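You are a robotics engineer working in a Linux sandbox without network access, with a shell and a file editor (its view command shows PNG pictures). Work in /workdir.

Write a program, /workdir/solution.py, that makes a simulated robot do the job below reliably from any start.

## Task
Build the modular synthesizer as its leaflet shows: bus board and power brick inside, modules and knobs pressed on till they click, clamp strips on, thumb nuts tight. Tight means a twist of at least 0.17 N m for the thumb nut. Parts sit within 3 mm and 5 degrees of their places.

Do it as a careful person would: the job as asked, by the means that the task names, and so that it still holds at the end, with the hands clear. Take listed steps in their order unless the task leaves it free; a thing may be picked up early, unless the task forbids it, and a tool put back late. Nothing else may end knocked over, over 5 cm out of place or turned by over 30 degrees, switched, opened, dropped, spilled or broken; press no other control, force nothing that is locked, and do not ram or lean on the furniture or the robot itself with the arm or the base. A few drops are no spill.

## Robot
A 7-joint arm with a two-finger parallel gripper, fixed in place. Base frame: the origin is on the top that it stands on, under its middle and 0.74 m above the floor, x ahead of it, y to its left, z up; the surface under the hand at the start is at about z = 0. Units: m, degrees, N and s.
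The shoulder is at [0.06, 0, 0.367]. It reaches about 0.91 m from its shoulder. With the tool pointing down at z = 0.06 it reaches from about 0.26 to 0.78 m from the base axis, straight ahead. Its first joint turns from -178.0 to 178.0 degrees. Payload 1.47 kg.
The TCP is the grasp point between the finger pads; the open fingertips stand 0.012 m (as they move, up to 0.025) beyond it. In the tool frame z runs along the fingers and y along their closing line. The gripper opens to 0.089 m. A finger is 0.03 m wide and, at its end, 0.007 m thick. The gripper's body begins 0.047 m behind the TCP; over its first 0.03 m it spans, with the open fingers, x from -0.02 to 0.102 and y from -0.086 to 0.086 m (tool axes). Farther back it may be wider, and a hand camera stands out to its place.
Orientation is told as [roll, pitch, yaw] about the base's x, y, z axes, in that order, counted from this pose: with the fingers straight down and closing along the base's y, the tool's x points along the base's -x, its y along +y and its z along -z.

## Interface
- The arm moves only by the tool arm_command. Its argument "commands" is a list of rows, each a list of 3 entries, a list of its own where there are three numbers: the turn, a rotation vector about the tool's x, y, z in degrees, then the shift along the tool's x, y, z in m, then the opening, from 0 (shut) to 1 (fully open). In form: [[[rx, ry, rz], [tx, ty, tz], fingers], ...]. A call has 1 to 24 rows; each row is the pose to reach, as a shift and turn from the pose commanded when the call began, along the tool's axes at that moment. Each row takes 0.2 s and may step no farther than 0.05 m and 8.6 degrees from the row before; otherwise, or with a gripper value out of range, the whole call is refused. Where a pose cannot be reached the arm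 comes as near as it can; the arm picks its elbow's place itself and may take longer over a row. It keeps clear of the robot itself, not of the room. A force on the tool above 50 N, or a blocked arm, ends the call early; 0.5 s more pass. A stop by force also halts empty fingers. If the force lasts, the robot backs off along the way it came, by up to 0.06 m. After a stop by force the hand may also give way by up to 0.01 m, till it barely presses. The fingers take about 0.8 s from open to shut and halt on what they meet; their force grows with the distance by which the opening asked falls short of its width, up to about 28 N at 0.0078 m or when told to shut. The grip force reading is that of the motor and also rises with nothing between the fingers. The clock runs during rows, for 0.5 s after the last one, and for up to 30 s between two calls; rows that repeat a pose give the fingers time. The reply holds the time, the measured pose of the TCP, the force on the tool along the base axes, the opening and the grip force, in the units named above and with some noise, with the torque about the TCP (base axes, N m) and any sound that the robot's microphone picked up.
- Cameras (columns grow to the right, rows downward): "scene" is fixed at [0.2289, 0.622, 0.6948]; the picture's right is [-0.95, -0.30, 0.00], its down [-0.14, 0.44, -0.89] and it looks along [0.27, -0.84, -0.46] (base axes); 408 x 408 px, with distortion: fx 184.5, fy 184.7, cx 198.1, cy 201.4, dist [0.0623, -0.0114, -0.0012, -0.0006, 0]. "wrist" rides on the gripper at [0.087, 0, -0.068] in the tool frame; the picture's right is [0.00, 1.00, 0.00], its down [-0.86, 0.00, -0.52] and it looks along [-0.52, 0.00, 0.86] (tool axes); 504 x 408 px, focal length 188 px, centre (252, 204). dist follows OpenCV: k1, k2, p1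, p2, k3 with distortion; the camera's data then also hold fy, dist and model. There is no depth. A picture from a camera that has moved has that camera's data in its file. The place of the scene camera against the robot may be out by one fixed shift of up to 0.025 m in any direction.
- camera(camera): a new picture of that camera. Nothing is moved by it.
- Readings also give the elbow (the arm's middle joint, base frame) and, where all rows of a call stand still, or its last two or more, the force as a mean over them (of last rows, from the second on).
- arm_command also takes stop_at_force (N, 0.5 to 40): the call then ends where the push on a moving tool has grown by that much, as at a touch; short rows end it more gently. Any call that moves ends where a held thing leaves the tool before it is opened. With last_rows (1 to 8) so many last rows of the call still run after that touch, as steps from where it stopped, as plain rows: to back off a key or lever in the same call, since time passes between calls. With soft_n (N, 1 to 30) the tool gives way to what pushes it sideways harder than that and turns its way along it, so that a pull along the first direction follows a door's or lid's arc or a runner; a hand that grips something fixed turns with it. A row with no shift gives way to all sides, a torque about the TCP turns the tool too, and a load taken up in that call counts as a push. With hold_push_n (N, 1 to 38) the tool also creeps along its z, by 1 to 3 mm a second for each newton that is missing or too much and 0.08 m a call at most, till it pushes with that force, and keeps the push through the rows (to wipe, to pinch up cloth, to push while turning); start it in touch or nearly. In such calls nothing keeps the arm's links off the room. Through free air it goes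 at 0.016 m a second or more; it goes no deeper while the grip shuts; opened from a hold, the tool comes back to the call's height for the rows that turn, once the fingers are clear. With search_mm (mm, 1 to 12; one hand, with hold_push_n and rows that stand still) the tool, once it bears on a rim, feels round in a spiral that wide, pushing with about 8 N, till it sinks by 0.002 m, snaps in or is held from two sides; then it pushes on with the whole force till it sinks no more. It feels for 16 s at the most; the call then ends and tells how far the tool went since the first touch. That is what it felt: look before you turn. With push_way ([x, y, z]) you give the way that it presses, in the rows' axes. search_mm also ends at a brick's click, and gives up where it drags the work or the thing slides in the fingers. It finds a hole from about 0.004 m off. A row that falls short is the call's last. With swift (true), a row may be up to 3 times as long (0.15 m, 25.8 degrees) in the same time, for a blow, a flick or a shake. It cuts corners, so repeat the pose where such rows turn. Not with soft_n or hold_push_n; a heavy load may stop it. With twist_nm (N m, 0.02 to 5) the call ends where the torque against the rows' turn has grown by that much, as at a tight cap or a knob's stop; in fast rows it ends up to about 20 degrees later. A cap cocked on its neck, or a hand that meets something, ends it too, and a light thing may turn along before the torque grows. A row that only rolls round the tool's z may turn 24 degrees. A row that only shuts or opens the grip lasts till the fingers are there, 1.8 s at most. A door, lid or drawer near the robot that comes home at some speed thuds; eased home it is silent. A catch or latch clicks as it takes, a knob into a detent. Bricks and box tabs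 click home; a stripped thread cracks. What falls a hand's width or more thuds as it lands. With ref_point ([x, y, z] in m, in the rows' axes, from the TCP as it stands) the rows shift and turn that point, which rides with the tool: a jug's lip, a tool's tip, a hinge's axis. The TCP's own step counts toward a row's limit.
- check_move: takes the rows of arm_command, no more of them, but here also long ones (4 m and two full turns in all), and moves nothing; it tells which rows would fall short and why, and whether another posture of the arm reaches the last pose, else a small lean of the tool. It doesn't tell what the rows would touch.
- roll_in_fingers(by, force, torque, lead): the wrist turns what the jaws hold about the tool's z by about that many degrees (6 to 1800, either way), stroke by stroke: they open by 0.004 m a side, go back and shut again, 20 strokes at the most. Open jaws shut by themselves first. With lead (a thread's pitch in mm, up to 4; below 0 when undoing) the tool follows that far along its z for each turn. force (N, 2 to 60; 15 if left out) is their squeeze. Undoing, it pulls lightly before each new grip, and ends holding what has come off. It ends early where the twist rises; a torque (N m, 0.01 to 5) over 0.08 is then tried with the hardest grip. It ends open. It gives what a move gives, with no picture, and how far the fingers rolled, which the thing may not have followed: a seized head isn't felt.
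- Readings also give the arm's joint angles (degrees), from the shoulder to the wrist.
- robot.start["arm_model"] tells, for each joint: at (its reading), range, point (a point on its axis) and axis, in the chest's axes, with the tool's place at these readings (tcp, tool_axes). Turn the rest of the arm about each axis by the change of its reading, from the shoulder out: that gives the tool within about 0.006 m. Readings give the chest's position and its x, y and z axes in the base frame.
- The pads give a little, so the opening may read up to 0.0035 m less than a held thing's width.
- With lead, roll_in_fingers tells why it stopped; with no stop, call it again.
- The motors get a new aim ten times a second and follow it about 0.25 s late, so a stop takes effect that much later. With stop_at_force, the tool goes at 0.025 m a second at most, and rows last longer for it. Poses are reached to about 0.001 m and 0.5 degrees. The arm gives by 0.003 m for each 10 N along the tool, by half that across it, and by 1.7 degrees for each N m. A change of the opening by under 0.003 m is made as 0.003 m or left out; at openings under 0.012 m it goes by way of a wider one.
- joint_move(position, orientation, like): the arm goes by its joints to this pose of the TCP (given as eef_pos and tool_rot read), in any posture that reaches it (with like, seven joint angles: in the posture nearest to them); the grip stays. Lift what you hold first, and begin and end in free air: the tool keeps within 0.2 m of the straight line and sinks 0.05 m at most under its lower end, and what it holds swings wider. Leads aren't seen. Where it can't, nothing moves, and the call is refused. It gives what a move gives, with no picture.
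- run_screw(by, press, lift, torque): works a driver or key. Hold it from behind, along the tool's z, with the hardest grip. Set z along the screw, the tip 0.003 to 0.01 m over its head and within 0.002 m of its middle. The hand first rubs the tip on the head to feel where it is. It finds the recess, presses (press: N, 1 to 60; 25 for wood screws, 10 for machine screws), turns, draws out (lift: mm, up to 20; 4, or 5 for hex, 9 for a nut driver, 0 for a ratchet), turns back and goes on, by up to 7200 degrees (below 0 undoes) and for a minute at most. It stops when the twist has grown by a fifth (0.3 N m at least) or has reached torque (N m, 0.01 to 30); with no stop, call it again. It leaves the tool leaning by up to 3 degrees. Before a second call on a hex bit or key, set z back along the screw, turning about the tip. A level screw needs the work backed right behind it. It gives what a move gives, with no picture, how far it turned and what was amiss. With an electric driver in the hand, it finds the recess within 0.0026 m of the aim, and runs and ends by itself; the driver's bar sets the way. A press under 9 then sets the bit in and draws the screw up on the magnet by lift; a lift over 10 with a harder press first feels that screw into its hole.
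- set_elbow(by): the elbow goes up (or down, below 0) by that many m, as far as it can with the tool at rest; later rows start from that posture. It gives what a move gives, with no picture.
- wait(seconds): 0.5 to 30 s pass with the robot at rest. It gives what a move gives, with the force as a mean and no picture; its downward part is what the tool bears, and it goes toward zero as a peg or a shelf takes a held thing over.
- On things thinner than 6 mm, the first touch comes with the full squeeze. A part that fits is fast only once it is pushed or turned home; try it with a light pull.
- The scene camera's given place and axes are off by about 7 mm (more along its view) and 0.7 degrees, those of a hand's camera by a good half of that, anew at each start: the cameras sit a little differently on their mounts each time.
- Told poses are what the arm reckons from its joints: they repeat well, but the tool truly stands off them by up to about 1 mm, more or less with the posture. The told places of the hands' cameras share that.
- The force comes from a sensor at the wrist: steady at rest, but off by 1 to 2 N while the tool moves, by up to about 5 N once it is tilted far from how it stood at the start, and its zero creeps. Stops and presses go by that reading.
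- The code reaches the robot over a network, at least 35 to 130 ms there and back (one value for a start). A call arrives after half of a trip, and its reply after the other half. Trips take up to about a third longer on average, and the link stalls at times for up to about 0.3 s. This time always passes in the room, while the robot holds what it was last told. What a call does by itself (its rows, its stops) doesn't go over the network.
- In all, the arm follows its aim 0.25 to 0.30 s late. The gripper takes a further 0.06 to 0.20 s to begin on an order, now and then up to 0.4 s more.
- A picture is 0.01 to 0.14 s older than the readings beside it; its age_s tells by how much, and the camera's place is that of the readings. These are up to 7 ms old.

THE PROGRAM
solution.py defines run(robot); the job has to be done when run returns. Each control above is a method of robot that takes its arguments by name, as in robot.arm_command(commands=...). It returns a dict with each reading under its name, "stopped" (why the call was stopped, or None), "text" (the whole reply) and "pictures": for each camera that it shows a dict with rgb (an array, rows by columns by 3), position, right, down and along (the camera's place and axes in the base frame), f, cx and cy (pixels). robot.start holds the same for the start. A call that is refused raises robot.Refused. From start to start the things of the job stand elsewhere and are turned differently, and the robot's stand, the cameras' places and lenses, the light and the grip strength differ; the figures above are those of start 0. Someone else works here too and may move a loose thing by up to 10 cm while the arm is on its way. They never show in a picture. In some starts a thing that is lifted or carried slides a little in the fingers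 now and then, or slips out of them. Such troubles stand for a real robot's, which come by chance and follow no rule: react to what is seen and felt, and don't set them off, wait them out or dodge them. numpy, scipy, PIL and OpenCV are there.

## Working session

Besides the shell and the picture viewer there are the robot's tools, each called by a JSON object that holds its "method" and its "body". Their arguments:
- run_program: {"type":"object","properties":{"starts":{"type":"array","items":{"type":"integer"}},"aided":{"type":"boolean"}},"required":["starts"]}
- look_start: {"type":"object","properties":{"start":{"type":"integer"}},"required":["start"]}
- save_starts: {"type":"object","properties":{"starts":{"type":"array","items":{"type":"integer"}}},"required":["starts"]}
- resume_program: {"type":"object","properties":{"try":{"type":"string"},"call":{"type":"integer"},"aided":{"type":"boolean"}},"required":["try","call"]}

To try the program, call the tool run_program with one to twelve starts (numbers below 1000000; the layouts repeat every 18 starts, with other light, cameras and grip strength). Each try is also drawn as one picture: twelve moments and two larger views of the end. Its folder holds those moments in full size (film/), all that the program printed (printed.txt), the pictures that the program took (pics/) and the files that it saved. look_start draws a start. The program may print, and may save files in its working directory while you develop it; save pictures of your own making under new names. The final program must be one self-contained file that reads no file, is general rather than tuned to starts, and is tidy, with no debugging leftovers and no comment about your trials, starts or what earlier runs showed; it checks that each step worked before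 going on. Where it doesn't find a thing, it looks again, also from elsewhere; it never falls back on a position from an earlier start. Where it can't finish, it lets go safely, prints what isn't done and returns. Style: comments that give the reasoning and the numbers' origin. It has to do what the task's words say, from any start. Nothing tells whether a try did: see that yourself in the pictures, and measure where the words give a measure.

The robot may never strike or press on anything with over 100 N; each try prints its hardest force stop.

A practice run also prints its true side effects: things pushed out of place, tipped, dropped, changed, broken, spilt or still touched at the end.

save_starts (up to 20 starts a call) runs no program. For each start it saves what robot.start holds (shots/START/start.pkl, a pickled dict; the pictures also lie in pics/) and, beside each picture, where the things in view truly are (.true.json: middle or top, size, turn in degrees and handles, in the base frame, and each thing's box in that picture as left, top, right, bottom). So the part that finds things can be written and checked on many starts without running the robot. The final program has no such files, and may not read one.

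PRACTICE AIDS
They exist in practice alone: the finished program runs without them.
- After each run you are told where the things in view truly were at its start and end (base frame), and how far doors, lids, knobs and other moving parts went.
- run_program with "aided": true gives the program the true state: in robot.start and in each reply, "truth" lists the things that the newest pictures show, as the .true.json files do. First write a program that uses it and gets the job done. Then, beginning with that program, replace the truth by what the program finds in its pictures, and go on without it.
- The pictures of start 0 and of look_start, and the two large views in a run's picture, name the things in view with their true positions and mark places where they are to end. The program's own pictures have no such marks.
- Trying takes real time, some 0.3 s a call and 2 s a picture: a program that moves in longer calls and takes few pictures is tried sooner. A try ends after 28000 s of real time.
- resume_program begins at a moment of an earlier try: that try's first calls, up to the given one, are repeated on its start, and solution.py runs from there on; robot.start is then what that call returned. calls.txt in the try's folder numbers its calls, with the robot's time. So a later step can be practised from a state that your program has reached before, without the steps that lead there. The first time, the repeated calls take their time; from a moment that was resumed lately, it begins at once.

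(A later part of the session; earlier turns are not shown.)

```bash
cd /workdir; cat dev/src/30_vision.py dev/src/40_parts.py
```

```text
# ----------------------------------------------------------------------------------------------
# Seeing: wire models of the things are matched to the edges in the hand camera's pictures
# ----------------------------------------------------------------------------------------------

# What changes on stepping over an edge into a thing, as weights on relative red, green and blue.
# Weights that sum to zero see a hue and are blind to shadows.
ANY = (0, 0, 0)
BRIGHTER = (0.58, 0.58, 0.58)
DARKER = (-0.58, -0.58, -0.58)
GREENER = (-2.0, 2.4, -0.4)
GOLDEN = (1.05, 0.75, -1.8)
GOLD_ON_BLACK = (1.2, 0.4, -0.4)
BLACK_ON_GREEN = (0.3, -1.4, 0.0)

SEEN = 0.45     # least support of a thing that is there: about half of its edges are plain to see

# Middle and half width of the hue in degrees, then the least and most saturation.
COLOURS = {"red": (0, 16, 0.22, 1), "yellow": (43, 21, 0.42, 1), "blue": (221, 18, 0.33, 1),
           "green": (140, 32, 0.27, 1), "brass": (42, 20, 0.42, 1), "walnut": (15, 24, 0.2, 0.75),
           "grey": (0, 180, 0, 0.3)}


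def has_colour(rgb, name):
    hue, width, least, most = COLOURS[name]
    hsv = cv2.cvtColor(rgb.reshape(-1, 1, 3), cv2.COLOR_RGB2HSV).reshape(rgb.shape)
    return (np.abs(wrap(hsv[..., 0] - hue)) <= width) & (hsv[..., 1] >= least) & (hsv[..., 1] <= most)


class Shape:
    """Wire model of a thing, with its origin under its middle.

    Every edge sample is a row of seven vectors: its place, the edge's direction, the way into
    the thing, the colour key, the normals of the two faces that meet there, and a last one whose
    first entry says that the edge shows only where it is part of the outline."""

    def __init__(self, name, top, symmetry):
        self.name = name
        self.top = top              # height of the face that is searched for
        self.symmetry = symmetry    # the turn after which it looks the same; 0 if round
        self.samples = np.zeros((0, 7, 3))
        self.marks = np.zeros((0, 2, 3))        # places of print, and the step from each to plain ground
        self.blocks, self.solids = [], []       # both are in the hand's way, but only blocks hide edges
        self.barrels, self.paints = [], []
        self.holds = []
        self.levels = (2.0,)        # heights at which it may be lying: table and tray floor are 0 and 4
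        self.tips = (0,)            # angles by which it may lie tipped about its length

    @property
    def bulk(self):
        return np.array(self.blocks + self.solids)

    @property
    def height(self):
        return self.bulk[:, 1, 2].max()

    @property
    def radius(self):
        return np.abs(self.bulk[:, :, :2]).max()

    def spins(self):
        """The turns about its axis that leave it looking the same."""
        return [turn(z=angle) for angle in range(0, 360, self.symmetry or 15)]

    def joined(self, parts):
        """This shape with others set on it, each at a place and not turned."""
        whole = Shape(self.name, self.top, self.symmetry)
        whole.levels = self.levels
        for part, place in [(self, np.zeros(3))] + parts:
            whole.samples = np.concatenate([whole.samples, part.samples + np.eye(7)[:, :1] * place])
            whole.marks = np.concatenate([whole.marks, part.marks + np.eye(2)[:, :1] * place])
            whole.blocks += [block + place for block in part.blocks]
            whole.solids += [solid + place for solid in part.solids]
        whole.paints = self.paints
        return whole

    def _add(self, place, along, inward, key, face, other, outline=False):
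        rows = np.broadcast_arrays(place, along, inward, key, face, other, (outline, 0, 0))
        self.samples = np.concatenate([self.samples, np.stack(rows, 1)])

    def edge(self, a, b, inward, key=ANY, face=UP, other=UP, outline=False, spacing=4.0):
        a, b = np.array(a, float), np.array(b, float)
        count = np.clip(round(norm(b - a) / spacing), 2, 18)    # or long edges would drown the details
        s = np.linspace(1.5, norm(b - a) - 1.5, count)[:, None]
        self._add(a + s * unit(b - a), unit(b - a), inward, key, face, other, outline)

    def rectangle(self, x, y, z, key=ANY, face=UP, **style):
        (x0, y0, _), (x1, y1, _) = box(x, y, 0)
        corners = np.array([(x0, y0, z), (x1, y0, z), (x1, y1, z), (x0, y1, z)])
        for a, b in zip(corners, np.roll(corners, -1, 0)):
            inward = np.cross(UP, unit(b - a))
            self.edge(a, b, inward + 0.5 * (UP - face), key, face, -inward, **style)

    def cuboid(self, x, y, z, key, spacing=4.0):
        """A block that shows only by its outline."""
        (x0, y0, z0), (x1, y1, z1) = block = box(x, y, z)
        self.blocks.append(block)
        self.rectangle(x, y, z1, key, outline=True, spacing=spacing)
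        self.rectangle(x, y, z0, key, -UP, outline=True, spacing=spacing)
        for px, sx in ((x0, -1), (x1, 1)):
            for py, sy in ((y0, -1), (y1, 1)):
                self.edge((px, py, z0), (px, py, z1), (-sx, -sy, 0), key, (sx, 0, 0), (0, sy, 0), True, spacing)

    def ring(self, x, y, z, radius, key=ANY, face=UP, rim=False, count=12):
        """A circle on a face, or a barrel's rim."""
        angle = np.arange(count) * 2 * np.pi / count
        out = np.stack([np.cos(angle), np.sin(angle), 0 * angle], 1)
        self._add((x, y, z) + radius * out, np.cross(UP, out), -out - rim * face, key, face, out if rim else face, rim)

    def barrel(self, radius, low, high, key):
        """An upright cylinder that shows only by its outline."""
        self.barrels.append((radius, low, high, key))
        self.solids.append(box(radius, radius, (low, high)))
        self.ring(0, 0, low, radius, key, -UP, True, 24)
        self.ring(0, 0, high, radius, key, UP, True, 24)

    def paint(self, colour, xs, ys, z):
        self.paints.append((colour, np.array([(x, y, z) for x in xs for y in ys], float)))

    def mark(self, xs, ys, z, step):
        self.marks = np.concatenate([self.marks, [((x, y, z), step) for x in xs for y in ys]])

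    def seen_from(self, eye):
        """The edge samples that an eye at this place, in the thing's frame, can see."""
        rows = self.samples
        facing = (rows[:, 4:6] * (eye - rows[:, :1])).sum(2) > 0
        rows = rows[np.where(rows[:, 6, 0] > 0, facing[:, 0] != facing[:, 1], facing.any(1))]
        rows = rows[~blocked(eye, rows[:, 0], [b + [[0.4], [-0.4]] for b in self.blocks]), :4]
        for radius, low, high, key in self.barrels:
            if norm(eye[:2]) > 0.3 * abs(eye[2]) + radius:      # else its sides are a mere pixel or two long
                for angle in np.arctan2(eye[1], eye[0]) + np.array([-1, 1]) * np.arccos(radius / norm(eye[:2])):
                    out = np.array([np.cos(angle), np.sin(angle), 0])
                    side = [[radius * out + z * UP, UP, -out, key] for z in np.arange(low + 2, high - 1, 3)]
                    rows = np.concatenate([rows, side])
        return rows


class Camera:
    """How the hand camera truly sits against its told pose; found by calibration."""

    def __init__(self):
        self.error = np.eye(4)


class View:
    """One picture of the hand camera, with the tool's pose and opening at that moment."""

    def __init__(self, picture, camera, tool, width):
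        self.image = np.asarray(picture["rgb"], np.float32)
        self.camera = camera
        axes = np.array([picture[name] for name in ("right", "down", "along")]).T
        self.told = pose(Rotation.from_matrix(axes).as_matrix(), np.array(picture["position"]) / MM)
        self.focal = picture["f"]
        self.centre = np.array([picture["cx"], picture["cy"]]) - 0.5    # pixel 0 spans 0 to 1
        self.cover = [(tool, gripper_blocks(width)[:-1])]     # poses and blocks that hide part of the view

    @property
    def pose(self):
        return self.told @ self.camera.error

    def behind(self, cover):
        """The same view with more of it hidden."""
        view = copy(self)
        view.cover = self.cover + cover
        return view

    def project(self, points, T=np.eye(4)):
        q = apply(inv(self.pose) @ T, points)
        return self.centre + self.focal * q[..., :2] / np.maximum(q[..., 2:], 1.0)

    def sample(self, pixels):
        grid = pixels.reshape(len(pixels), -1, 2).astype(np.float32)
        colours = cv2.remap(self.image, grid, None, cv2.INTER_CUBIC, borderMode=cv2.BORDER_REPLICATE)
        return np.clip(colours, 0, 255).reshape(pixels.shape[:-1] + (3,))

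    def shows(self, points, T=np.eye(4)):
        """Which points are inside the picture and not behind the gripper or other cover."""
        pixels = self.project(points, T)
        seen = ((pixels > 3) & (pixels < np.array(self.image.shape[1::-1]) - 4)).all(1)
        for frame, blocks in self.cover:
            eye = apply(inv(frame), self.pose[:3, 3])
            seen[seen] = ~blocked(eye, apply(inv(frame) @ T, points[seen]), blocks)
        return seen

    def edges(self, shape, T, reach):
        """Looks for each visible model edge within `reach` pixels along its normal. Gives the
        model points, their normals in the picture, the pixels found and how clear each edge is."""
        rows = shape.seen_from(apply(inv(T), self.pose[:3, 3]))
        rows = rows[self.shows(rows[:, 0], T)]
        if not len(rows):
            return np.zeros((0, 3)), np.zeros((0, 2)), np.zeros((0, 2)), np.zeros(0)
        points, keys = rows[:, 0], rows[:, 3]
        pixels = self.project(points, T)
        along = unit(self.project(points + rows[:, 1], T) - pixels)
        normal = along[:, ::-1] * (1, -1)
        normal *= np.sign(((self.project(points + rows[:, 2], T) - pixels) * normal).sum(1))[:, None]
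        s = np.arange(-np.ceil(2 * reach) - 3, np.ceil(2 * reach) + 4) / 2
        lines = pixels[:, None] + s[:, None] * normal[:, None]
        profile = sum(self.sample(lines + k * along[:, None]) for k in (-1.2, 0, 1.2)) / 3
        # Dividing by the local colour makes an edge in shadow count as much as one in the light;
        # the 15 grey levels keep the grain of black surfaces from counting.
        slope = (profile[:, 3:] - profile[:, :-3]) / (profile.mean(1, keepdims=True) + 15)
        s = (s[3:] + s[:-3]) / 2
        strength = np.where(keys.any(1)[:, None], (slope * keys[:, None]).sum(2), norm(slope))
        left, mid, right = strength[:, :-2], strength[:, 1:-1], strength[:, 2:]
        peak = np.where((mid >= left) & (mid > right), np.maximum(mid, 0), 0)
        best = (np.sqrt(peak) * np.exp(-(s[1:-1] / reach) ** 2)).argmax(1)
        pick = np.arange(len(best)), best
        bend = np.maximum(2 * mid[pick] - left[pick] - right[pick], 1e-6)
        offset = s[1:-1][best] + 0.25 * np.clip((right[pick] - left[pick]) / bend, -1, 1)
        clear = peak[pick] ** 2 / (peak[pick] ** 2 + 0.1 ** 2)
        return points, normal, pixels + offset[:, None] * normal, clear

    def support(self, shape, T):
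        """From 0 to 1: how well the picture bears out the shape at this pose."""
        points, normal, found, clear = self.edges(shape, T, 2.0)
        eye = apply(inv(T), self.pose[:3, 3])
        if len(points) < 12 or unit(eye)[2] < 0.4:      # seen edge on, a thing is little more than a line
            return 0.0
        match = clear * np.exp(-(norm(found - self.project(points, T)) / 1.1) ** 4)
        # Edges of both main directions must match, or any straight rim would pass for a long thing.
        weights = (normal @ np.linalg.eigh(normal.T @ normal)[1]) ** 2 + 0.02
        score = np.sqrt(np.prod(match @ weights / weights.sum(0)))
        for colour, spots in shape.paints:
            spots = spots[self.shows(spots, T) & ~blocked(eye, spots + 0.5 * UP, shape.blocks)]
            if len(spots):
                score *= min(1.0, has_colour(self.sample(self.project(spots, T)), colour).mean() / 0.6)
        return score

    def ink(self, shape, T):
        """How much the shape's marks stand out from the ground beside them."""
        places, steps = shape.marks[:, 0], shape.marks[:, 1]
        eye = apply(inv(T), self.pose[:3, 3])
        seen = np.ones(len(places), bool)
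        for k in (-1, 0, 1):
            seen &= self.shows(places + k * steps, T) & ~blocked(eye, places + k * steps + 0.5 * UP, shape.bulk)
        if not seen.any():
            return 0.0
        before, on, after = (self.sample(self.project((places + k * steps)[seen], T)) for k in (-1, 0, 1))
        # The lesser of the two differences ignores the border of a shadow.
        return np.mean(np.minimum(norm(on - before), norm(on - after)) / (norm(on) + 25))

    def plan(self, T, half, step):
        """The plane z = 0 of the frame T as if seen square on, and which of it is in sight."""
        x, y = (np.arange(-round(h / step), round(h / step) + 1) * step for h in half)
        points = np.stack(np.broadcast_arrays(x[None], y[:, None], 0.0), 2)
        coarse = points[::3, ::3]
        seen = self.shows(coarse.reshape(-1, 3), T).reshape(coarse.shape[:2]).astype(np.float32)
        seen = cv2.resize(seen, points.shape[1::-1]) > 0.99
        return self.sample(self.project(points, T)), seen, points


def fit(views, shape, T, slack, reach=3.0, pivot=np.eye(4), camera=None):
    """Refines the pose T to match the edges in all views. `slack` holds how far it may be off along
    and about the axes of the pivot, a pose on the thing. With a camera, its error is fitted too."""
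    slack = np.r_[slack, (6, 6, 6, 0.7, 0.7, 0.7) if camera else ()]    # the mount's told scatter
    probes = np.eye(6) * 0.01
    change = np.zeros(len(slack))
    for span in np.r_[np.geomspace(reach, 1.5, 4 + int(reach)), 1.5, 1.5]:
        matches = [(view, *view.edges(shape, T, span)) for view in views]
        rows, misses, weights = [], [], []
        for view, points, normal, found, clear in matches:
            pixels = view.project(points, T)
            frames = [T @ pivot @ nudge(probe) @ inv(pivot) for probe in probes]
            if camera:
                frames += [view.pose @ nudge(-probe) @ inv(view.pose) @ T for probe in probes]
            rows.append(np.stack([((view.project(points, F) - pixels) * normal).sum(1) for F in frames], 1) / 0.01)
            misses.append(((found - pixels) * normal).sum(1))
            weights.append(clear)
        J, miss, clear = np.concatenate(rows), np.concatenate(misses), np.concatenate(weights)
        step = np.zeros(len(slack))
        for scale in span * np.array([0.8, 0.5, 0.35]):
            weight = clear / (1 + ((miss - J @ step) / scale) ** 2) / scale ** 2
            step = np.linalg.solve(J.T * weight @ J + np.diag(slack ** -2.0),
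                                   J.T @ (weight * miss) - change / slack ** 2)
        change += step
        T = T @ pivot @ nudge(step[:6]) @ inv(pivot)
        if camera:
            camera.error = camera.error @ nudge(step[6:])
    return T


def sightings(view, shape, centre, radius, rest, count):
    """Poses near `centre` at which the shape might lie as it does at the pose `rest`, best first.

    The picture is mapped on the level of the shape's upper edges. There those edges are a rigid
    pattern, so all places are tried at once by correlation, for one turn after the other."""
    rows = shape.seen_from(apply(inv(rest), 1e5 * UP + (1, 2, 0)))
    points, along, inward = apply(rest, rows[:, 0]), rows[:, 1] @ rest[:3, :3].T, rows[:, 2] @ rest[:3, :3].T
    level = apply(rest, shape.top * UP)[2]
    keep = (np.abs(points[:, 2] - level) < 2.5 + 20 * np.sin(np.radians(tilt_of(rest)))) & (np.abs(along[:, 2]) < 0.8)
    points, keys = points[keep, :2], rows[keep, 3]
    normal = unit(along[keep, 1::-1] * (1, -1))
    normal *= np.sign((normal * inward[keep, :2]).sum(1))[:, None]
    size = norm(points).max()
    step = max((view.pose[2, 3] - level) / view.focal, size / 60, radius / 160)
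    border, middle = int(size / step) + 2, int(radius / step)
    image, seen, grid = view.plan(shift(centre[0], centre[1], level), [(border + middle) * step] * 2, step)
    smooth = cv2.GaussianBlur(image, (0, 0), 0.7)
    scale = seen[..., None] / (cv2.GaussianBlur(image, (0, 0), 2.5) + 15)
    slope = (cv2.Sobel(smooth, -1, 1, 0) + 1j * cv2.Sobel(smooth, -1, 0, 1)) * scale / 4
    # Gradients are complex numbers. Squared, they no longer tell which side is the brighter.
    # For each colour key there are 16 maps: how clear an edge is at each of 16 bearings.
    kinds, kind = np.unique(keys, axis=0, return_inverse=True)
    power = np.where(keys.any(1), 1, 2)
    maps = []
    for key in kinds:
        field = slope @ key if key.any() else (slope ** 2).sum(2)
        field = field / (np.abs(field) + (0.12 if key.any() else 0.12 ** 2))
        maps += [cv2.GaussianBlur(np.maximum((field * bearing).real, 0).astype(np.float32), (0, 0), 0.8)
                 for bearing in np.exp(-2j * np.pi * np.arange(16) / 16)]
    paints = [((has_colour(smooth, colour) & seen).astype(np.float32), apply(rest, spots)[:, :2])
              for colour, spots in shape.paints]
    grid = grid[border:-border, border:-border]

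    def mean_over(layers, places, spin):
        places = places @ (1, 1j) * spin / step
        total = np.zeros(grid.shape[:2], np.float32)
        for layer, row, column in zip(layers, *np.round([places.imag, places.real]).astype(int) + border):
            total += layer[row:row + len(total), column:column + len(total)]
        return total / len(places)

    best, best_yaw = np.zeros(grid.shape[:2]), np.zeros(grid.shape[:2])
    period = min(shape.symmetry, 180) if tilt_of(rest) < 1 else 360
    for yaw in np.arange(0, max(period, 1e-3), np.degrees(2.2 * step / size)):
        spin = np.exp(1j * np.radians(yaw))
        score = 1.0
        for mask, spots in paints:
            score = score * np.minimum(1, mean_over([mask] * len(spots), spots, spin) / 0.6)
        if np.max(score) > 0.5:
            bearing = np.round(np.angle((normal @ (1, 1j) * spin) ** power) * 8 / np.pi).astype(int) % 16
            score = score * mean_over([maps[k] for k in 16 * kind.ravel() + bearing], points, spin)
            best_yaw[score > best] = yaw
            best = np.maximum(best, score)
    best[norm(grid) > radius] = 0
    found = []
    while len(found) < count and best.max() > 0.15:
        at = np.unravel_index(best.argmax(), best.shape)
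        found.append(shift(*(grid[at][:2] + centre[:2])) @ turn(z=best_yaw[at]) @ rest)
        best[norm(grid - grid[at]) < 0.3 * size + 12] = 0
    return found


def support(views, shape, T):
    return min(view.support(shape, T) for view in views)


def settle(views, shape, T, reach=4.0):
    """The pose near T that suits the views best, and its support. A thing is taken to lie flat
    unless a tilted pose does clearly better, as a small tilt is easily read into the grain."""
    yaw = 10 if shape.symmetry else 0.01
    middle = shift(z=shape.top)
    flat = levelled(T @ middle) @ inv(middle)
    options = [(fit(views, shape, flat, (10, 10, 5, 0.01, 0.01, yaw), reach), 0.05)]
    if shape.symmetry:
        starts = [T] + [flat @ middle @ turn(x=tip) @ inv(middle) for tip in shape.tips if tip]
        options += [(fit(views, shape, start, (10, 10, 10, 15, 15, yaw), reach, middle), 0) for start in starts]
    T = max(options, key=lambda option: support(views, shape, option[0]) + option[1])[0]
    if len(shape.marks):    # it looks alike both ways round but for its marks
        T = max((T, T @ turn(z=180)), key=lambda way: sum(view.ink(shape, way) for view in views))
    return T, support(views, shape, T)


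def overlap(shape_a, A, shape_b, B):
    """Whether two things would fill the same space if they stood at the same height."""
    return clearance(grounded(A), shape_a.bulk, grounded(B), shape_b.bulk) < -1.5


def detect(view, shape, centre, radius, count, levels=None):
    """Where the view shows things of this shape round the centre: (pose, support), best first."""
    found = []
    tries = [settle([view], shape, T) for level in levels or shape.levels
             for T in sightings(view, shape, centre, radius, shift(z=level), count)]
    for T, score in sorted(tries, key=lambda item: -item[1]):
        whole = view.shows(shape.samples[:, 0], T).mean() > 0.75    # a few edges fit almost anywhere
        if score > SEEN and whole and not any(overlap(shape, T, shape, other) for other, _ in found):
            found.append((T, score))
    return found


# ----------------------------------------------------------------------------------------------
# The kit. Sizes were measured in the hand camera's pictures, heights of seats by touch.
# ----------------------------------------------------------------------------------------------

# A way to take a part: the lowest spot for the middle of the fingertips, the side that the
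# camera is on (the jaws close across that), and the part's width there.
Hold = namedtuple("Hold", "spot heading width")

PITCH = 40.64                       # 8 units of the Eurorack grid: the width of a module's slot
STUD_X, STUD_Y = 122.0, 58.0
SHAFT_Y = 33.0


def case_shape():
    """The case; x runs along it, and y from the brick's bay toward the bus board's pins."""
    shape = Shape("case", 50, 360)
    shape.levels = (0.0,)
    shape.blocks.append(box(103, 56, (0, 9)))
    for side in (-1, 1):
        cheek = (side * 102.8, side * 139.6)
        shape.rectangle(cheek, 72.2, 50)
        shape.blocks += [box(cheek, 72.2, (0, 50)), box(103, (side * 56, side * 72.5), (0, 48)),
                         box(103, (side * 65.2, side * 72.5), (0, 50))]
        for y, z, inward, key in ((56, 48, 1, BRIGHTER), (65.2, 50, 1, BRIGHTER), (72.5, 50, -1, ANY)):
            shape.edge((-100, side * y, z), (100, side * y, z), (0, side * inward, 0), key, spacing=6)
        shape.edge((side * 102.4, -52, 9.5), (side * 102.4, 52, 9.5), (-side, 0, 0), spacing=6)
        shape.ring(side * 61, 26, 12, 6.7, GOLDEN)
        shape.solids.append(box(3, 3, (9, 22)) + (side * 61, 26, 0))
        shape.solids += [box(1.5, (51, 56) * np.array(side), (9, 46)) + (k * PITCH / 2, 0, 0) for k in (-3, -1, 1, 3)]
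        for y in (-STUD_Y, STUD_Y):
            shape.ring(side * STUD_X, y, 68, 2.3, count=8)
            shape.solids.append(box(3, 3, (50, 68)) + (side * STUD_X, y, 0))
    shape.rectangle(28.5, (-47.6, -4.6), 14, BRIGHTER)
    shape.rectangle(25.6, (-44.7, -7.5), 14, DARKER)
    shape.solids.append(box(28.5, (-47.6, -4.6), (9, 14)))
    shape.mark((-27, 27), range(-40, -10, 4), 14, (5, 0, 0))
    shape.paint("walnut", (-130, -112, 112, 130), (-40, -20, 0, 20, 40), 50)
    return shape


def tray_shape(x, y):
    shape = Shape("tray", 12, 180)
    shape.levels = (0.0,)
    shape.solids.append(box(x, y, (0, 4)))
    for side in (-1, 1):    # the corners are rounded, so the edges stop short of them
        shape.edge((side * x, 12 - y, 12), (side * x, y - 12, 12), (-side, 0, 0), DARKER, spacing=6)
        shape.edge((12 - x, side * y, 12), (x - 12, side * y, 12), (0, -side, 0), DARKER, spacing=6)
        shape.solids += [box((side * x, side * (x - 5)), y, (0, 12.5)), box(x, (side * y, side * (y - 5)), (0, 12.5))]
    return shape


def bus_shape():
    shape = Shape("bus board", 2, 180)
    shape.levels, shape.tips = (18.0, 6.0), (-40, -20, 20, 40)      # on its rest, or half off it
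    shape.cuboid(92.3, 20, (0, 2), GREENER)
    for x in PITCH * np.arange(-2, 3):
        shape.cuboid((x - 5, x + 5), 11.3, (2, 12.5), BLACK_ON_GREEN)
        shape.rectangle((x - 2.1, x + 2.1), 10, 12.8, GOLD_ON_BLACK)
    for x in (-61, 61):
        shape.ring(x, 0, 2, 3.4, count=8)
    shape.paint("green", (-71, -51, -27, -14, 14, 27, 51, 71), (-12, 0, 12), 2)
    shape.holds = [Hold((x, 0, 4.5), 90, 10) for x in (0, -PITCH, PITCH)]      # by a header
    return shape


def brick_shape():
    shape = Shape("power brick", 18, 180)
    shape.rectangle(24.4, 17.4, 18.2, BRIGHTER, spacing=3)
    for x, side in product(range(-18, 19, 6), (-1, 1)):      # its seven vents
        shape.edge((x + 0.9 * side, -12, 18.2), (x + 0.9 * side, 12, 18.2), (-side, 0, 0), DARKER, spacing=6)
    shape.solids.append(box(25, 18, (0, 18)))
    shape.paint("grey", (-21, 21), (-15, 0, 15), 18.2)
    shape.holds = [Hold((0, 0, 8.5), 90, 50), Hold((0, 0, 8.5), 0, 36)]        # above the bay's fence
    return shape


def module_shape(name, colour, shafts):
    """A module; its name is printed on the side that goes to the case's front, at y below zero."""
    shape = Shape(f"{name} module", 22, 360)
    shape.rectangle(20, 64.3, 22.2)
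    shape.cuboid(4.7, 10.2, (22, 44), DARKER, 3)
    shape.blocks += [box(20, 64.3, (20, 22)), box(18, 50, (0, 20))]
    shape.solids += [box(3, (y - 3, y + 3), (22, 37)) for y in shafts]
    # The word at the back is under 13 mm long; the name is 22 mm long with one shaft, 32 with two.
    letters = np.arange(7.5, 10.6 if len(shafts) == 1 else 15.1, 0.75)
    shape.mark(np.r_[-letters, letters], (-17.5, -16.5, -15.5), 22.2, (0, 4.5, 0))
    if len(shafts) == 1:    # four jacks take the second shaft's place
        shape.mark((-12, -9, -6, 6, 9, 12), (-28, -41), 23, (0, 6.5, 0))
    shape.paint(colour, (-14, 14), (-56, -48, 24, 34, 44, 56), 22.2)
    shape.holds = [Hold((0, 0, 27), heading, width) for heading, width in ((90, 10), (-90, 10), (0, 22), (180, 22))]
    return shape


def strip_shape():
    shape = Shape("clamp strip", 8, 180)
    shape.levels = (18.0, 2.0)
    shape.rectangle(134, 7.9, 8.1)
    for x in (-STUD_X, STUD_X):
        shape.ring(x, 0, 8.1, 3.9, DARKER)
    shape.blocks.append(box(134, 8, (0, 8)))
    shape.paint("grey", range(-110, 111, 20), (0,), 8.1)
    # Half a slot off its middle the fingers pass between two shafts, and the camera sees one hole.
    shape.holds = [Hold((PITCH / 2, 0, 2), 0, 16), Hold((PITCH / 2, 0, 2), 180, 16)]
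    return shape


def nut_shape():
    """A knurled head, 10 mm high, on a narrow boss."""
    shape = Shape("thumb nut", 14, 0)
    shape.barrel(12.1, 4, 14.2, GOLDEN)
    shape.ring(0, 0, 14.2, 3, DARKER, count=10)
    shape.solids.append(box(7, 7, (0, 4)))
    shape.paint("brass", (-7, 7), (-7, 7), 14.2)
    shape.holds = [Hold((0, 0, 3.5), 0, 24)]
    return shape


def knob_shape():
    shape = Shape("knob", 17, 0)
    shape.barrel(9.9, 0, 17, DARKER)
    shape.ring(0, 0, 17.2, 7.5, BRIGHTER, count=24)
    shape.paint("grey", (-3, 3), (-3, 3), 17.2)
    shape.holds = [Hold((0, 0, 4.5), 0, 20)]
    return shape


CASE, BUS, BRICK, STRIP, NUT, KNOB = case_shape(), bus_shape(), brick_shape(), strip_shape(), nut_shape(), knob_shape()
TRAYS = (tray_shape(120.5, 148.5), tray_shape(105.5, 93.5))
# The modules from left to right, as the leaflet shows them: name, colour and the shafts' places.
RACK = (("red", "red", (-SHAFT_Y, SHAFT_Y)), ("blue", "blue", (SHAFT_Y,)), ("yellow", "yellow", (-SHAFT_Y, SHAFT_Y)),
        ("green", "green", (SHAFT_Y,)), ("white", "grey", (SHAFT_Y,)))

# A part's place in the case; by how much it stands above that when only set down; how far it slides
# down its pins, fence, ribs, stud or shaft to get there; and what takes it home.
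Seat = namedtuple("Seat", "shape place proud guided finish")

# The leaflet's steps. It has the knobs last, and they would leave the fingers no room at the strips.
STEPS = (
    [Seat(BUS, (0, 26, 13), 0, 9, None), Seat(BRICK, (0, -26, 8), 0, 6, None)],
    [Seat(module_shape(*module), ((k - 2) * PITCH, 0, 28), 0.9, 17, "press") for k, module in enumerate(RACK)],
    [Seat(STRIP, (0, y, 50), 0, 18, None) for y in (STUD_Y, -STUD_Y)],
    [Seat(NUT, (x * STUD_X, y * STUD_Y, 58), 5.3, 4.7, "tighten") for x, y in ((-1, 1), (1, -1), (1, 1), (-1, -1))],
    [Seat(KNOB, ((k - 2) * PITCH, y, 52), 1.0, 12, "press") for k, module in enumerate(RACK) for y in module[2]],
)
SEATS = [seat for step in STEPS for seat in step]

# The table, and the robot's own stand and column.
FIXTURES = np.array([box(2000, 2000, (-50, 0)), box((-150, 132), 146, (0, 102)), box((-10, 130), 70, (0, 450))])
# The leaflets stand behind the mat; the hand keeps out of that part of the bench, told in the case's frame.
LEAFLETS = np.array([box(900, (335, 700), (0, 300))])
```

```bash
cd /workdir; cat dev/src/45_scene.py
```

```text
# ----------------------------------------------------------------------------------------------
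# What is where, and the looking that keeps this up to date
# ----------------------------------------------------------------------------------------------

# Where loose things are looked for, in the case's frame: beside it and before it, then all round.
NEAR_BY = ((-290, -50), (0, -220), (290, -50))
ALL_ROUND = NEAR_BY + ((-250, 150), (0, 150), (250, 150), (250, -220), (-250, -220), (0, 0))
SURE = 0.7      # a support that chance likenesses seldom reach


class Thing:
    """A shape at a pose, with the view that last showed it there and that view's support."""

    def __init__(self, shape, place, view=None, score=1.0):
        self.shape, self.pose, self.view, self.score = shape, place, view, score
        self.misses = 0     # how often the hand has gone for it in vain

    @property
    def centre(self):
        return apply(self.pose, self.shape.top * UP)


class Scene:
    def __init__(self, arm):
        self.arm = arm
        self.camera = Camera()
        self.mount = None       # the camera in the tool frame
        self.bench = None       # the case's pose as first seen
        self.case = None
        self.built = []         # the seats that are filled
        self.loose = []
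        self.trays = {}
        self.overviews = []

    def seat_pose(self, seat, proud=0.0):
        return self.case.pose @ shift(*seat.place) @ shift(z=proud)

    def set_built(self, seats):
        self.built = seats
        self.case.shape = CASE.joined([(seat.shape, np.array(seat.place, float)) for seat in seats])

    def room(self, T, blocks, loose=None):
        """The room between blocks at the pose T and everything known, or only some loose things."""
        near = [thing for thing in [self.case, *self.trays.values(), *(self.loose if loose is None else loose)]
                if norm((thing.pose - T)[:2, 3]) < 1.5 * thing.shape.radius + 200]
        return min([clearance(T, blocks, np.eye(4), FIXTURES), clearance(T, blocks, self.bench, LEAFLETS)]
                   + [clearance(T, blocks, thing.pose, thing.shape.bulk) for thing in near])

    def is_sunk(self, shape, T, doubt):
        """Whether a thing would reach into the table, a tray or the case even if it lay `doubt` higher."""
        walls = [(np.eye(4), FIXTURES), (self.case.pose, np.array(self.case.shape.blocks))]
        walls += [(tray.pose, tray.shape.bulk) for tray in self.trays.values()]
        return any(clearance(shift(z=doubt) @ T, shape.bulk, *wall) < -1.5 for wall in walls)

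    def snap(self):
        arm = self.arm
        view = View(arm.robot.camera(camera="wrist")["pictures"]["wrist"], self.camera, arm.tool, arm.width)
        self.mount = inv(arm.tool) @ view.pose
        return view

    def look(self, target, distance, along=None, unlike=None):
        """Takes a picture of the target from about this distance, if possible with the direction
        `along` across the picture, which is its wider way, and from another side than `unlike`."""
        arm, options = self.arm, []
        bearing = arm.kin.polar(shift(*target))[1]
        for offset, outward, farther in product(range(-165, 166, 15), range(-45, 46, 15), (1, 1.3)):
            T = turn(z=bearing) @ turn(y=-outward) @ hand(offset)
            # 18 degrees above the camera's axis the target is well clear of the fingers.
            sight = (T @ self.mount)[:3, :3] @ unit(np.array([0, -0.33, 1]))
            T[:3, 3] = target - farther * distance * sight - (T @ self.mount)[:3, 3]
            cost = (abs(outward) / 20 + 8 * (1 + sight[2]) + 5 * farther + abs(offset) / 100
                    + abs(arm.kin.roll(T) - arm.joints[6]) / 200)
            if along is not None:
                cost += 2 * abs(np.cos(np.radians(bearing + offset - along)))
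            if unlike:
                cost += 20 * max(0, 0.35 - norm(sight - unit(target - unlike.pose[:3, 3])))
            options.append((cost, T))
        for _, T in sorted(options, key=lambda option: option[0]):
            if self.room(T, gripper_blocks(arm.opening)) > 20 and arm.kin.reaches(T):
                arm.travel(T)
                return self.snap()
        raise Trouble("there is no place to look from")

    # -- the case

    def find_case(self):
        """Pans over the bench from 330 mm up, which is above the standing leaflets."""
        for bearing in (-40, -5, -75, 30, 65, -40):
            self.arm.swing(turn(z=bearing) @ shift(400, 0, 330) @ hand(0, 20))
            found = detect(self.snap(), CASE, apply(turn(z=bearing), (450, 0, 0)), 280, 3)
            if found and found[0][1] > 0.6:
                with suppress(Trouble):
                    self.bench = self.calibrate(grounded(found[0][0]))
                    self.case = Thing(CASE, self.bench)
                    return
                self.arm.travel(self.arm.overhead(self.arm.aim, 300))
        raise Trouble("the case is not to be seen")

    def calibrate(self, case):
        """The camera sits up to 10 mm off its told place. With the wrist turned five ways over
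        the case, only the right correction lets all pictures show the case at one place."""
        arm = self.arm
        bearing = arm.kin.polar(case)[1]
        corners = np.array(list(product((-100, 100), (-70, 70), (50,))))
        views, seen = [], []
        self.camera.error = np.eye(4)
        for out, z, offset, lean in ((0, 170, -110, 0), (-40, 140, -20, 20), (50, 120, 0, 0), (0, 170, 70, 0),
                                     (0, 120, 150, 0)):
            arm.travel(shift(*case[:2, 3], z) @ turn(z=bearing) @ shift(out) @ hand(offset, lean))
            view = self.snap()
            for T in sightings(view, CASE, case[:3, 3], 40, np.eye(4), 1):
                T = min((T, T @ turn(z=180)), key=lambda way: gap(way, case)[1])
                T = fit([view], CASE, T, (10, 10, 10, 1, 1, 3), 5)
                views.append(view)
                seen.append(apply(inv(view.pose) @ T, corners))
        if len(views) < 4:
            raise Trouble("the case is not where it was")

        def misses(x):
            told = [apply(inv(view.told @ nudge(x[6:])) @ case @ nudge(x[:6]), corners) for view in views]
            return np.r_[np.ravel(told) - np.ravel(seen), 10 * x[2:5]]      # the case stands on the table

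        x = least_squares(misses, np.zeros(12), loss="soft_l1").x
        self.camera.error = nudge(x[6:])
        case = settle(views, CASE, case @ nudge(x[:6]))[0]
        for reach in (4, 2):
            case = fit(views, CASE, grounded(case), (9, 9, 0.05, 0.05, 0.05, 3), reach, camera=self.camera)
        if support(views, CASE, case) < 0.6:
            raise Trouble("the pictures of the case do not agree")
        return case

    def track_case(self, view):
        """Measures the case in this view, so that it shares the arm's small errors at this posture.
        If it has been moved it is found again, and False is returned."""
        case = self.case
        T = fit([view], case.shape, grounded(case.pose), (5, 5, 1.5, 0.2, 0.2, 2), 4)
        if view.support(case.shape, T) > 0.5:
            case.pose = T
            return True
        for distance in (300, 380):
            view = self.look(case.centre, distance, yaw_of(case.pose))
            for T, _ in detect(view, case.shape, case.centre, distance - 150, 3)[:1]:
                case.pose = grounded(min((T, T @ turn(z=180)), key=lambda way: gap(way, case.pose)[1]))
                return False
        raise Trouble("the case is not to be seen")

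    def sits(self, seat, view, proud=0.0):
        """Whether the part is seen in its seat, well within the task's 3 mm and 5 degrees: in this
        view, or else from one of two other sides."""
        shape = seat.shape
        for again in range(3):
            if again:
                view = self.look(self.seat_pose(seat, shape.top)[:3, 3], max(150, 1.4 * shape.radius), unlike=view)
            hidden = [(self.seat_pose(seat, proud), shape.bulk)] * (seat not in self.built)
            if self.track_case(view.behind(hidden)):
                place = self.seat_pose(seat, proud)
                T = fit([view], shape, place, (3, 3, 0.7, 0.5, 0.5, 3 if shape.symmetry else 0.01), 3)
                distance, angle = gap(T, place)
                if view.support(shape, T) > SEEN and distance < 2.5 and angle < 3:
                    return True
        return False

    # -- the loose things

    def note(self, view, shape, centre, radius, levels=None):
        """Adds the things of this shape that the view shows. Of two in one place the likelier stays."""
        for T, score in detect(view, shape, centre, radius, 9 if not shape.symmetry else 3, levels):
            built = any(seat.shape is shape and gap(T, self.seat_pose(seat))[0] < 15 for seat in self.built)
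            rivals = [thing for thing in self.loose if overlap(shape, T, thing.shape, thing.pose)]
            likelier = all(score + 0.1 * (rival.shape is shape) > rival.score for rival in rivals)
            if likelier and not built and not self.is_sunk(shape, T, 12):
                self.loose = [thing for thing in self.loose if thing not in rivals] + [Thing(shape, T, view, score)]

    def survey(self, shapes, spots):
        """Looks over these spots till there is a sure sighting for every seat of these shapes."""
        def missing(shape):
            sure = [thing for thing in self.loose if thing.shape is shape and thing.score > SURE]
            return sum(seat.shape is shape and seat not in self.built for seat in SEATS) > len(sure)

        for x, y in spots:
            wanted = [shape for shape in shapes if missing(shape)]
            if not wanted:
                break
            centre = apply(self.bench, (x, y, 10))
            view = self.look(centre, 300, yaw_of(self.bench) + (90 if abs(x) > 280 else 0))
            self.overviews.append(view)
            for shape in TRAYS:
                for T, score in detect(view, shape, centre, 110, 1):
                    if score > SURE:
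                        self.trays[shape] = Thing(shape, grounded(T), view, score)
            for shape in wanted:
                self.note(view, shape, centre, 180, None if x or y else (9.0, 50.0))
        # Weak sightings are kept only where nothing better was found.
        self.loose = [thing for thing in self.loose if thing.score > SURE or missing(thing.shape)]

    def confirm(self, thing, view):
        """Whether this view and the one before show the thing at one place, which then is its pose."""
        if thing.view is None:
            return False
        # One picture tells the direction of a small thing far better than its distance.
        ray = thing.view.pose[:3, 3] - thing.centre
        best, most = None, 0.0
        for rise in (0, 8, -8, 16, -16, 26):
            T, score = settle([thing.view, view], thing.shape, shift(*rise * ray / ray[2]) @ thing.pose, 5)
            if score > most and not self.is_sunk(thing.shape, T, 3):
                best, most = T, score
            if most > SURE:
                break
        if most > SEEN:
            thing.pose, thing.view, thing.score = best, view, most
        return most > SEEN

    def locate(self, shape, near):
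        """A loose thing of this shape that two pictures have just shown, the nearest of the likely."""
        surveys = 0
        for _ in range(12):
            known = [thing for thing in self.loose if thing.shape is shape]
            if not known:
                if surveys == 2:
                    break
                surveys += 1
                self.survey([shape], ALL_ROUND)
                continue
            thing = min(known, key=lambda thing: (thing.misses, thing.score < SURE, norm(thing.centre - near)))
            thing.misses += 1
            along = yaw_of(thing.pose) + 90 * (np.abs(shape.bulk[..., 1]).max() == shape.radius)
            fresh = thing.view and norm(thing.view.pose[:3, 3] - thing.centre) < 250
            view = self.look(thing.centre, max(150, 1.4 * shape.radius), along if shape.radius > 30 else None,
                             thing.view if fresh else None)
            if self.confirm(thing, view):
                return thing
            self.loose.remove(thing)
            over_case = norm((self.case.pose - thing.pose)[:2, 3]) < 250
            self.note(view, shape, thing.centre, 140, shape.levels + (28.0, 50.0) * int(over_case))
        raise Trouble(f"no {shape.name} is to be found")

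    def is_free(self, T, shape):
        """Whether nothing known lies near a thing at T, and a survey picture shows a bare top there."""
        margin = np.array([[-20, -20, 7], [20, 20, 0]])
        if self.room(T, np.array([shape.bulk.min((0, 1)), shape.bulk.max((0, 1))])[None] + margin) < 1:
            return False
        for view in reversed(self.overviews):
            image, seen, _ = view.plan(T, shape.bulk[:, 1, :2].max(0) + 15, 3.0)
            if seen.all():
                fine, coarse = (cv2.GaussianBlur(image, (0, 0), sigma) for sigma in (1, 3))
                return (norm(fine - coarse) / (norm(coarse) + 25)).max() < 0.08
        return False
```

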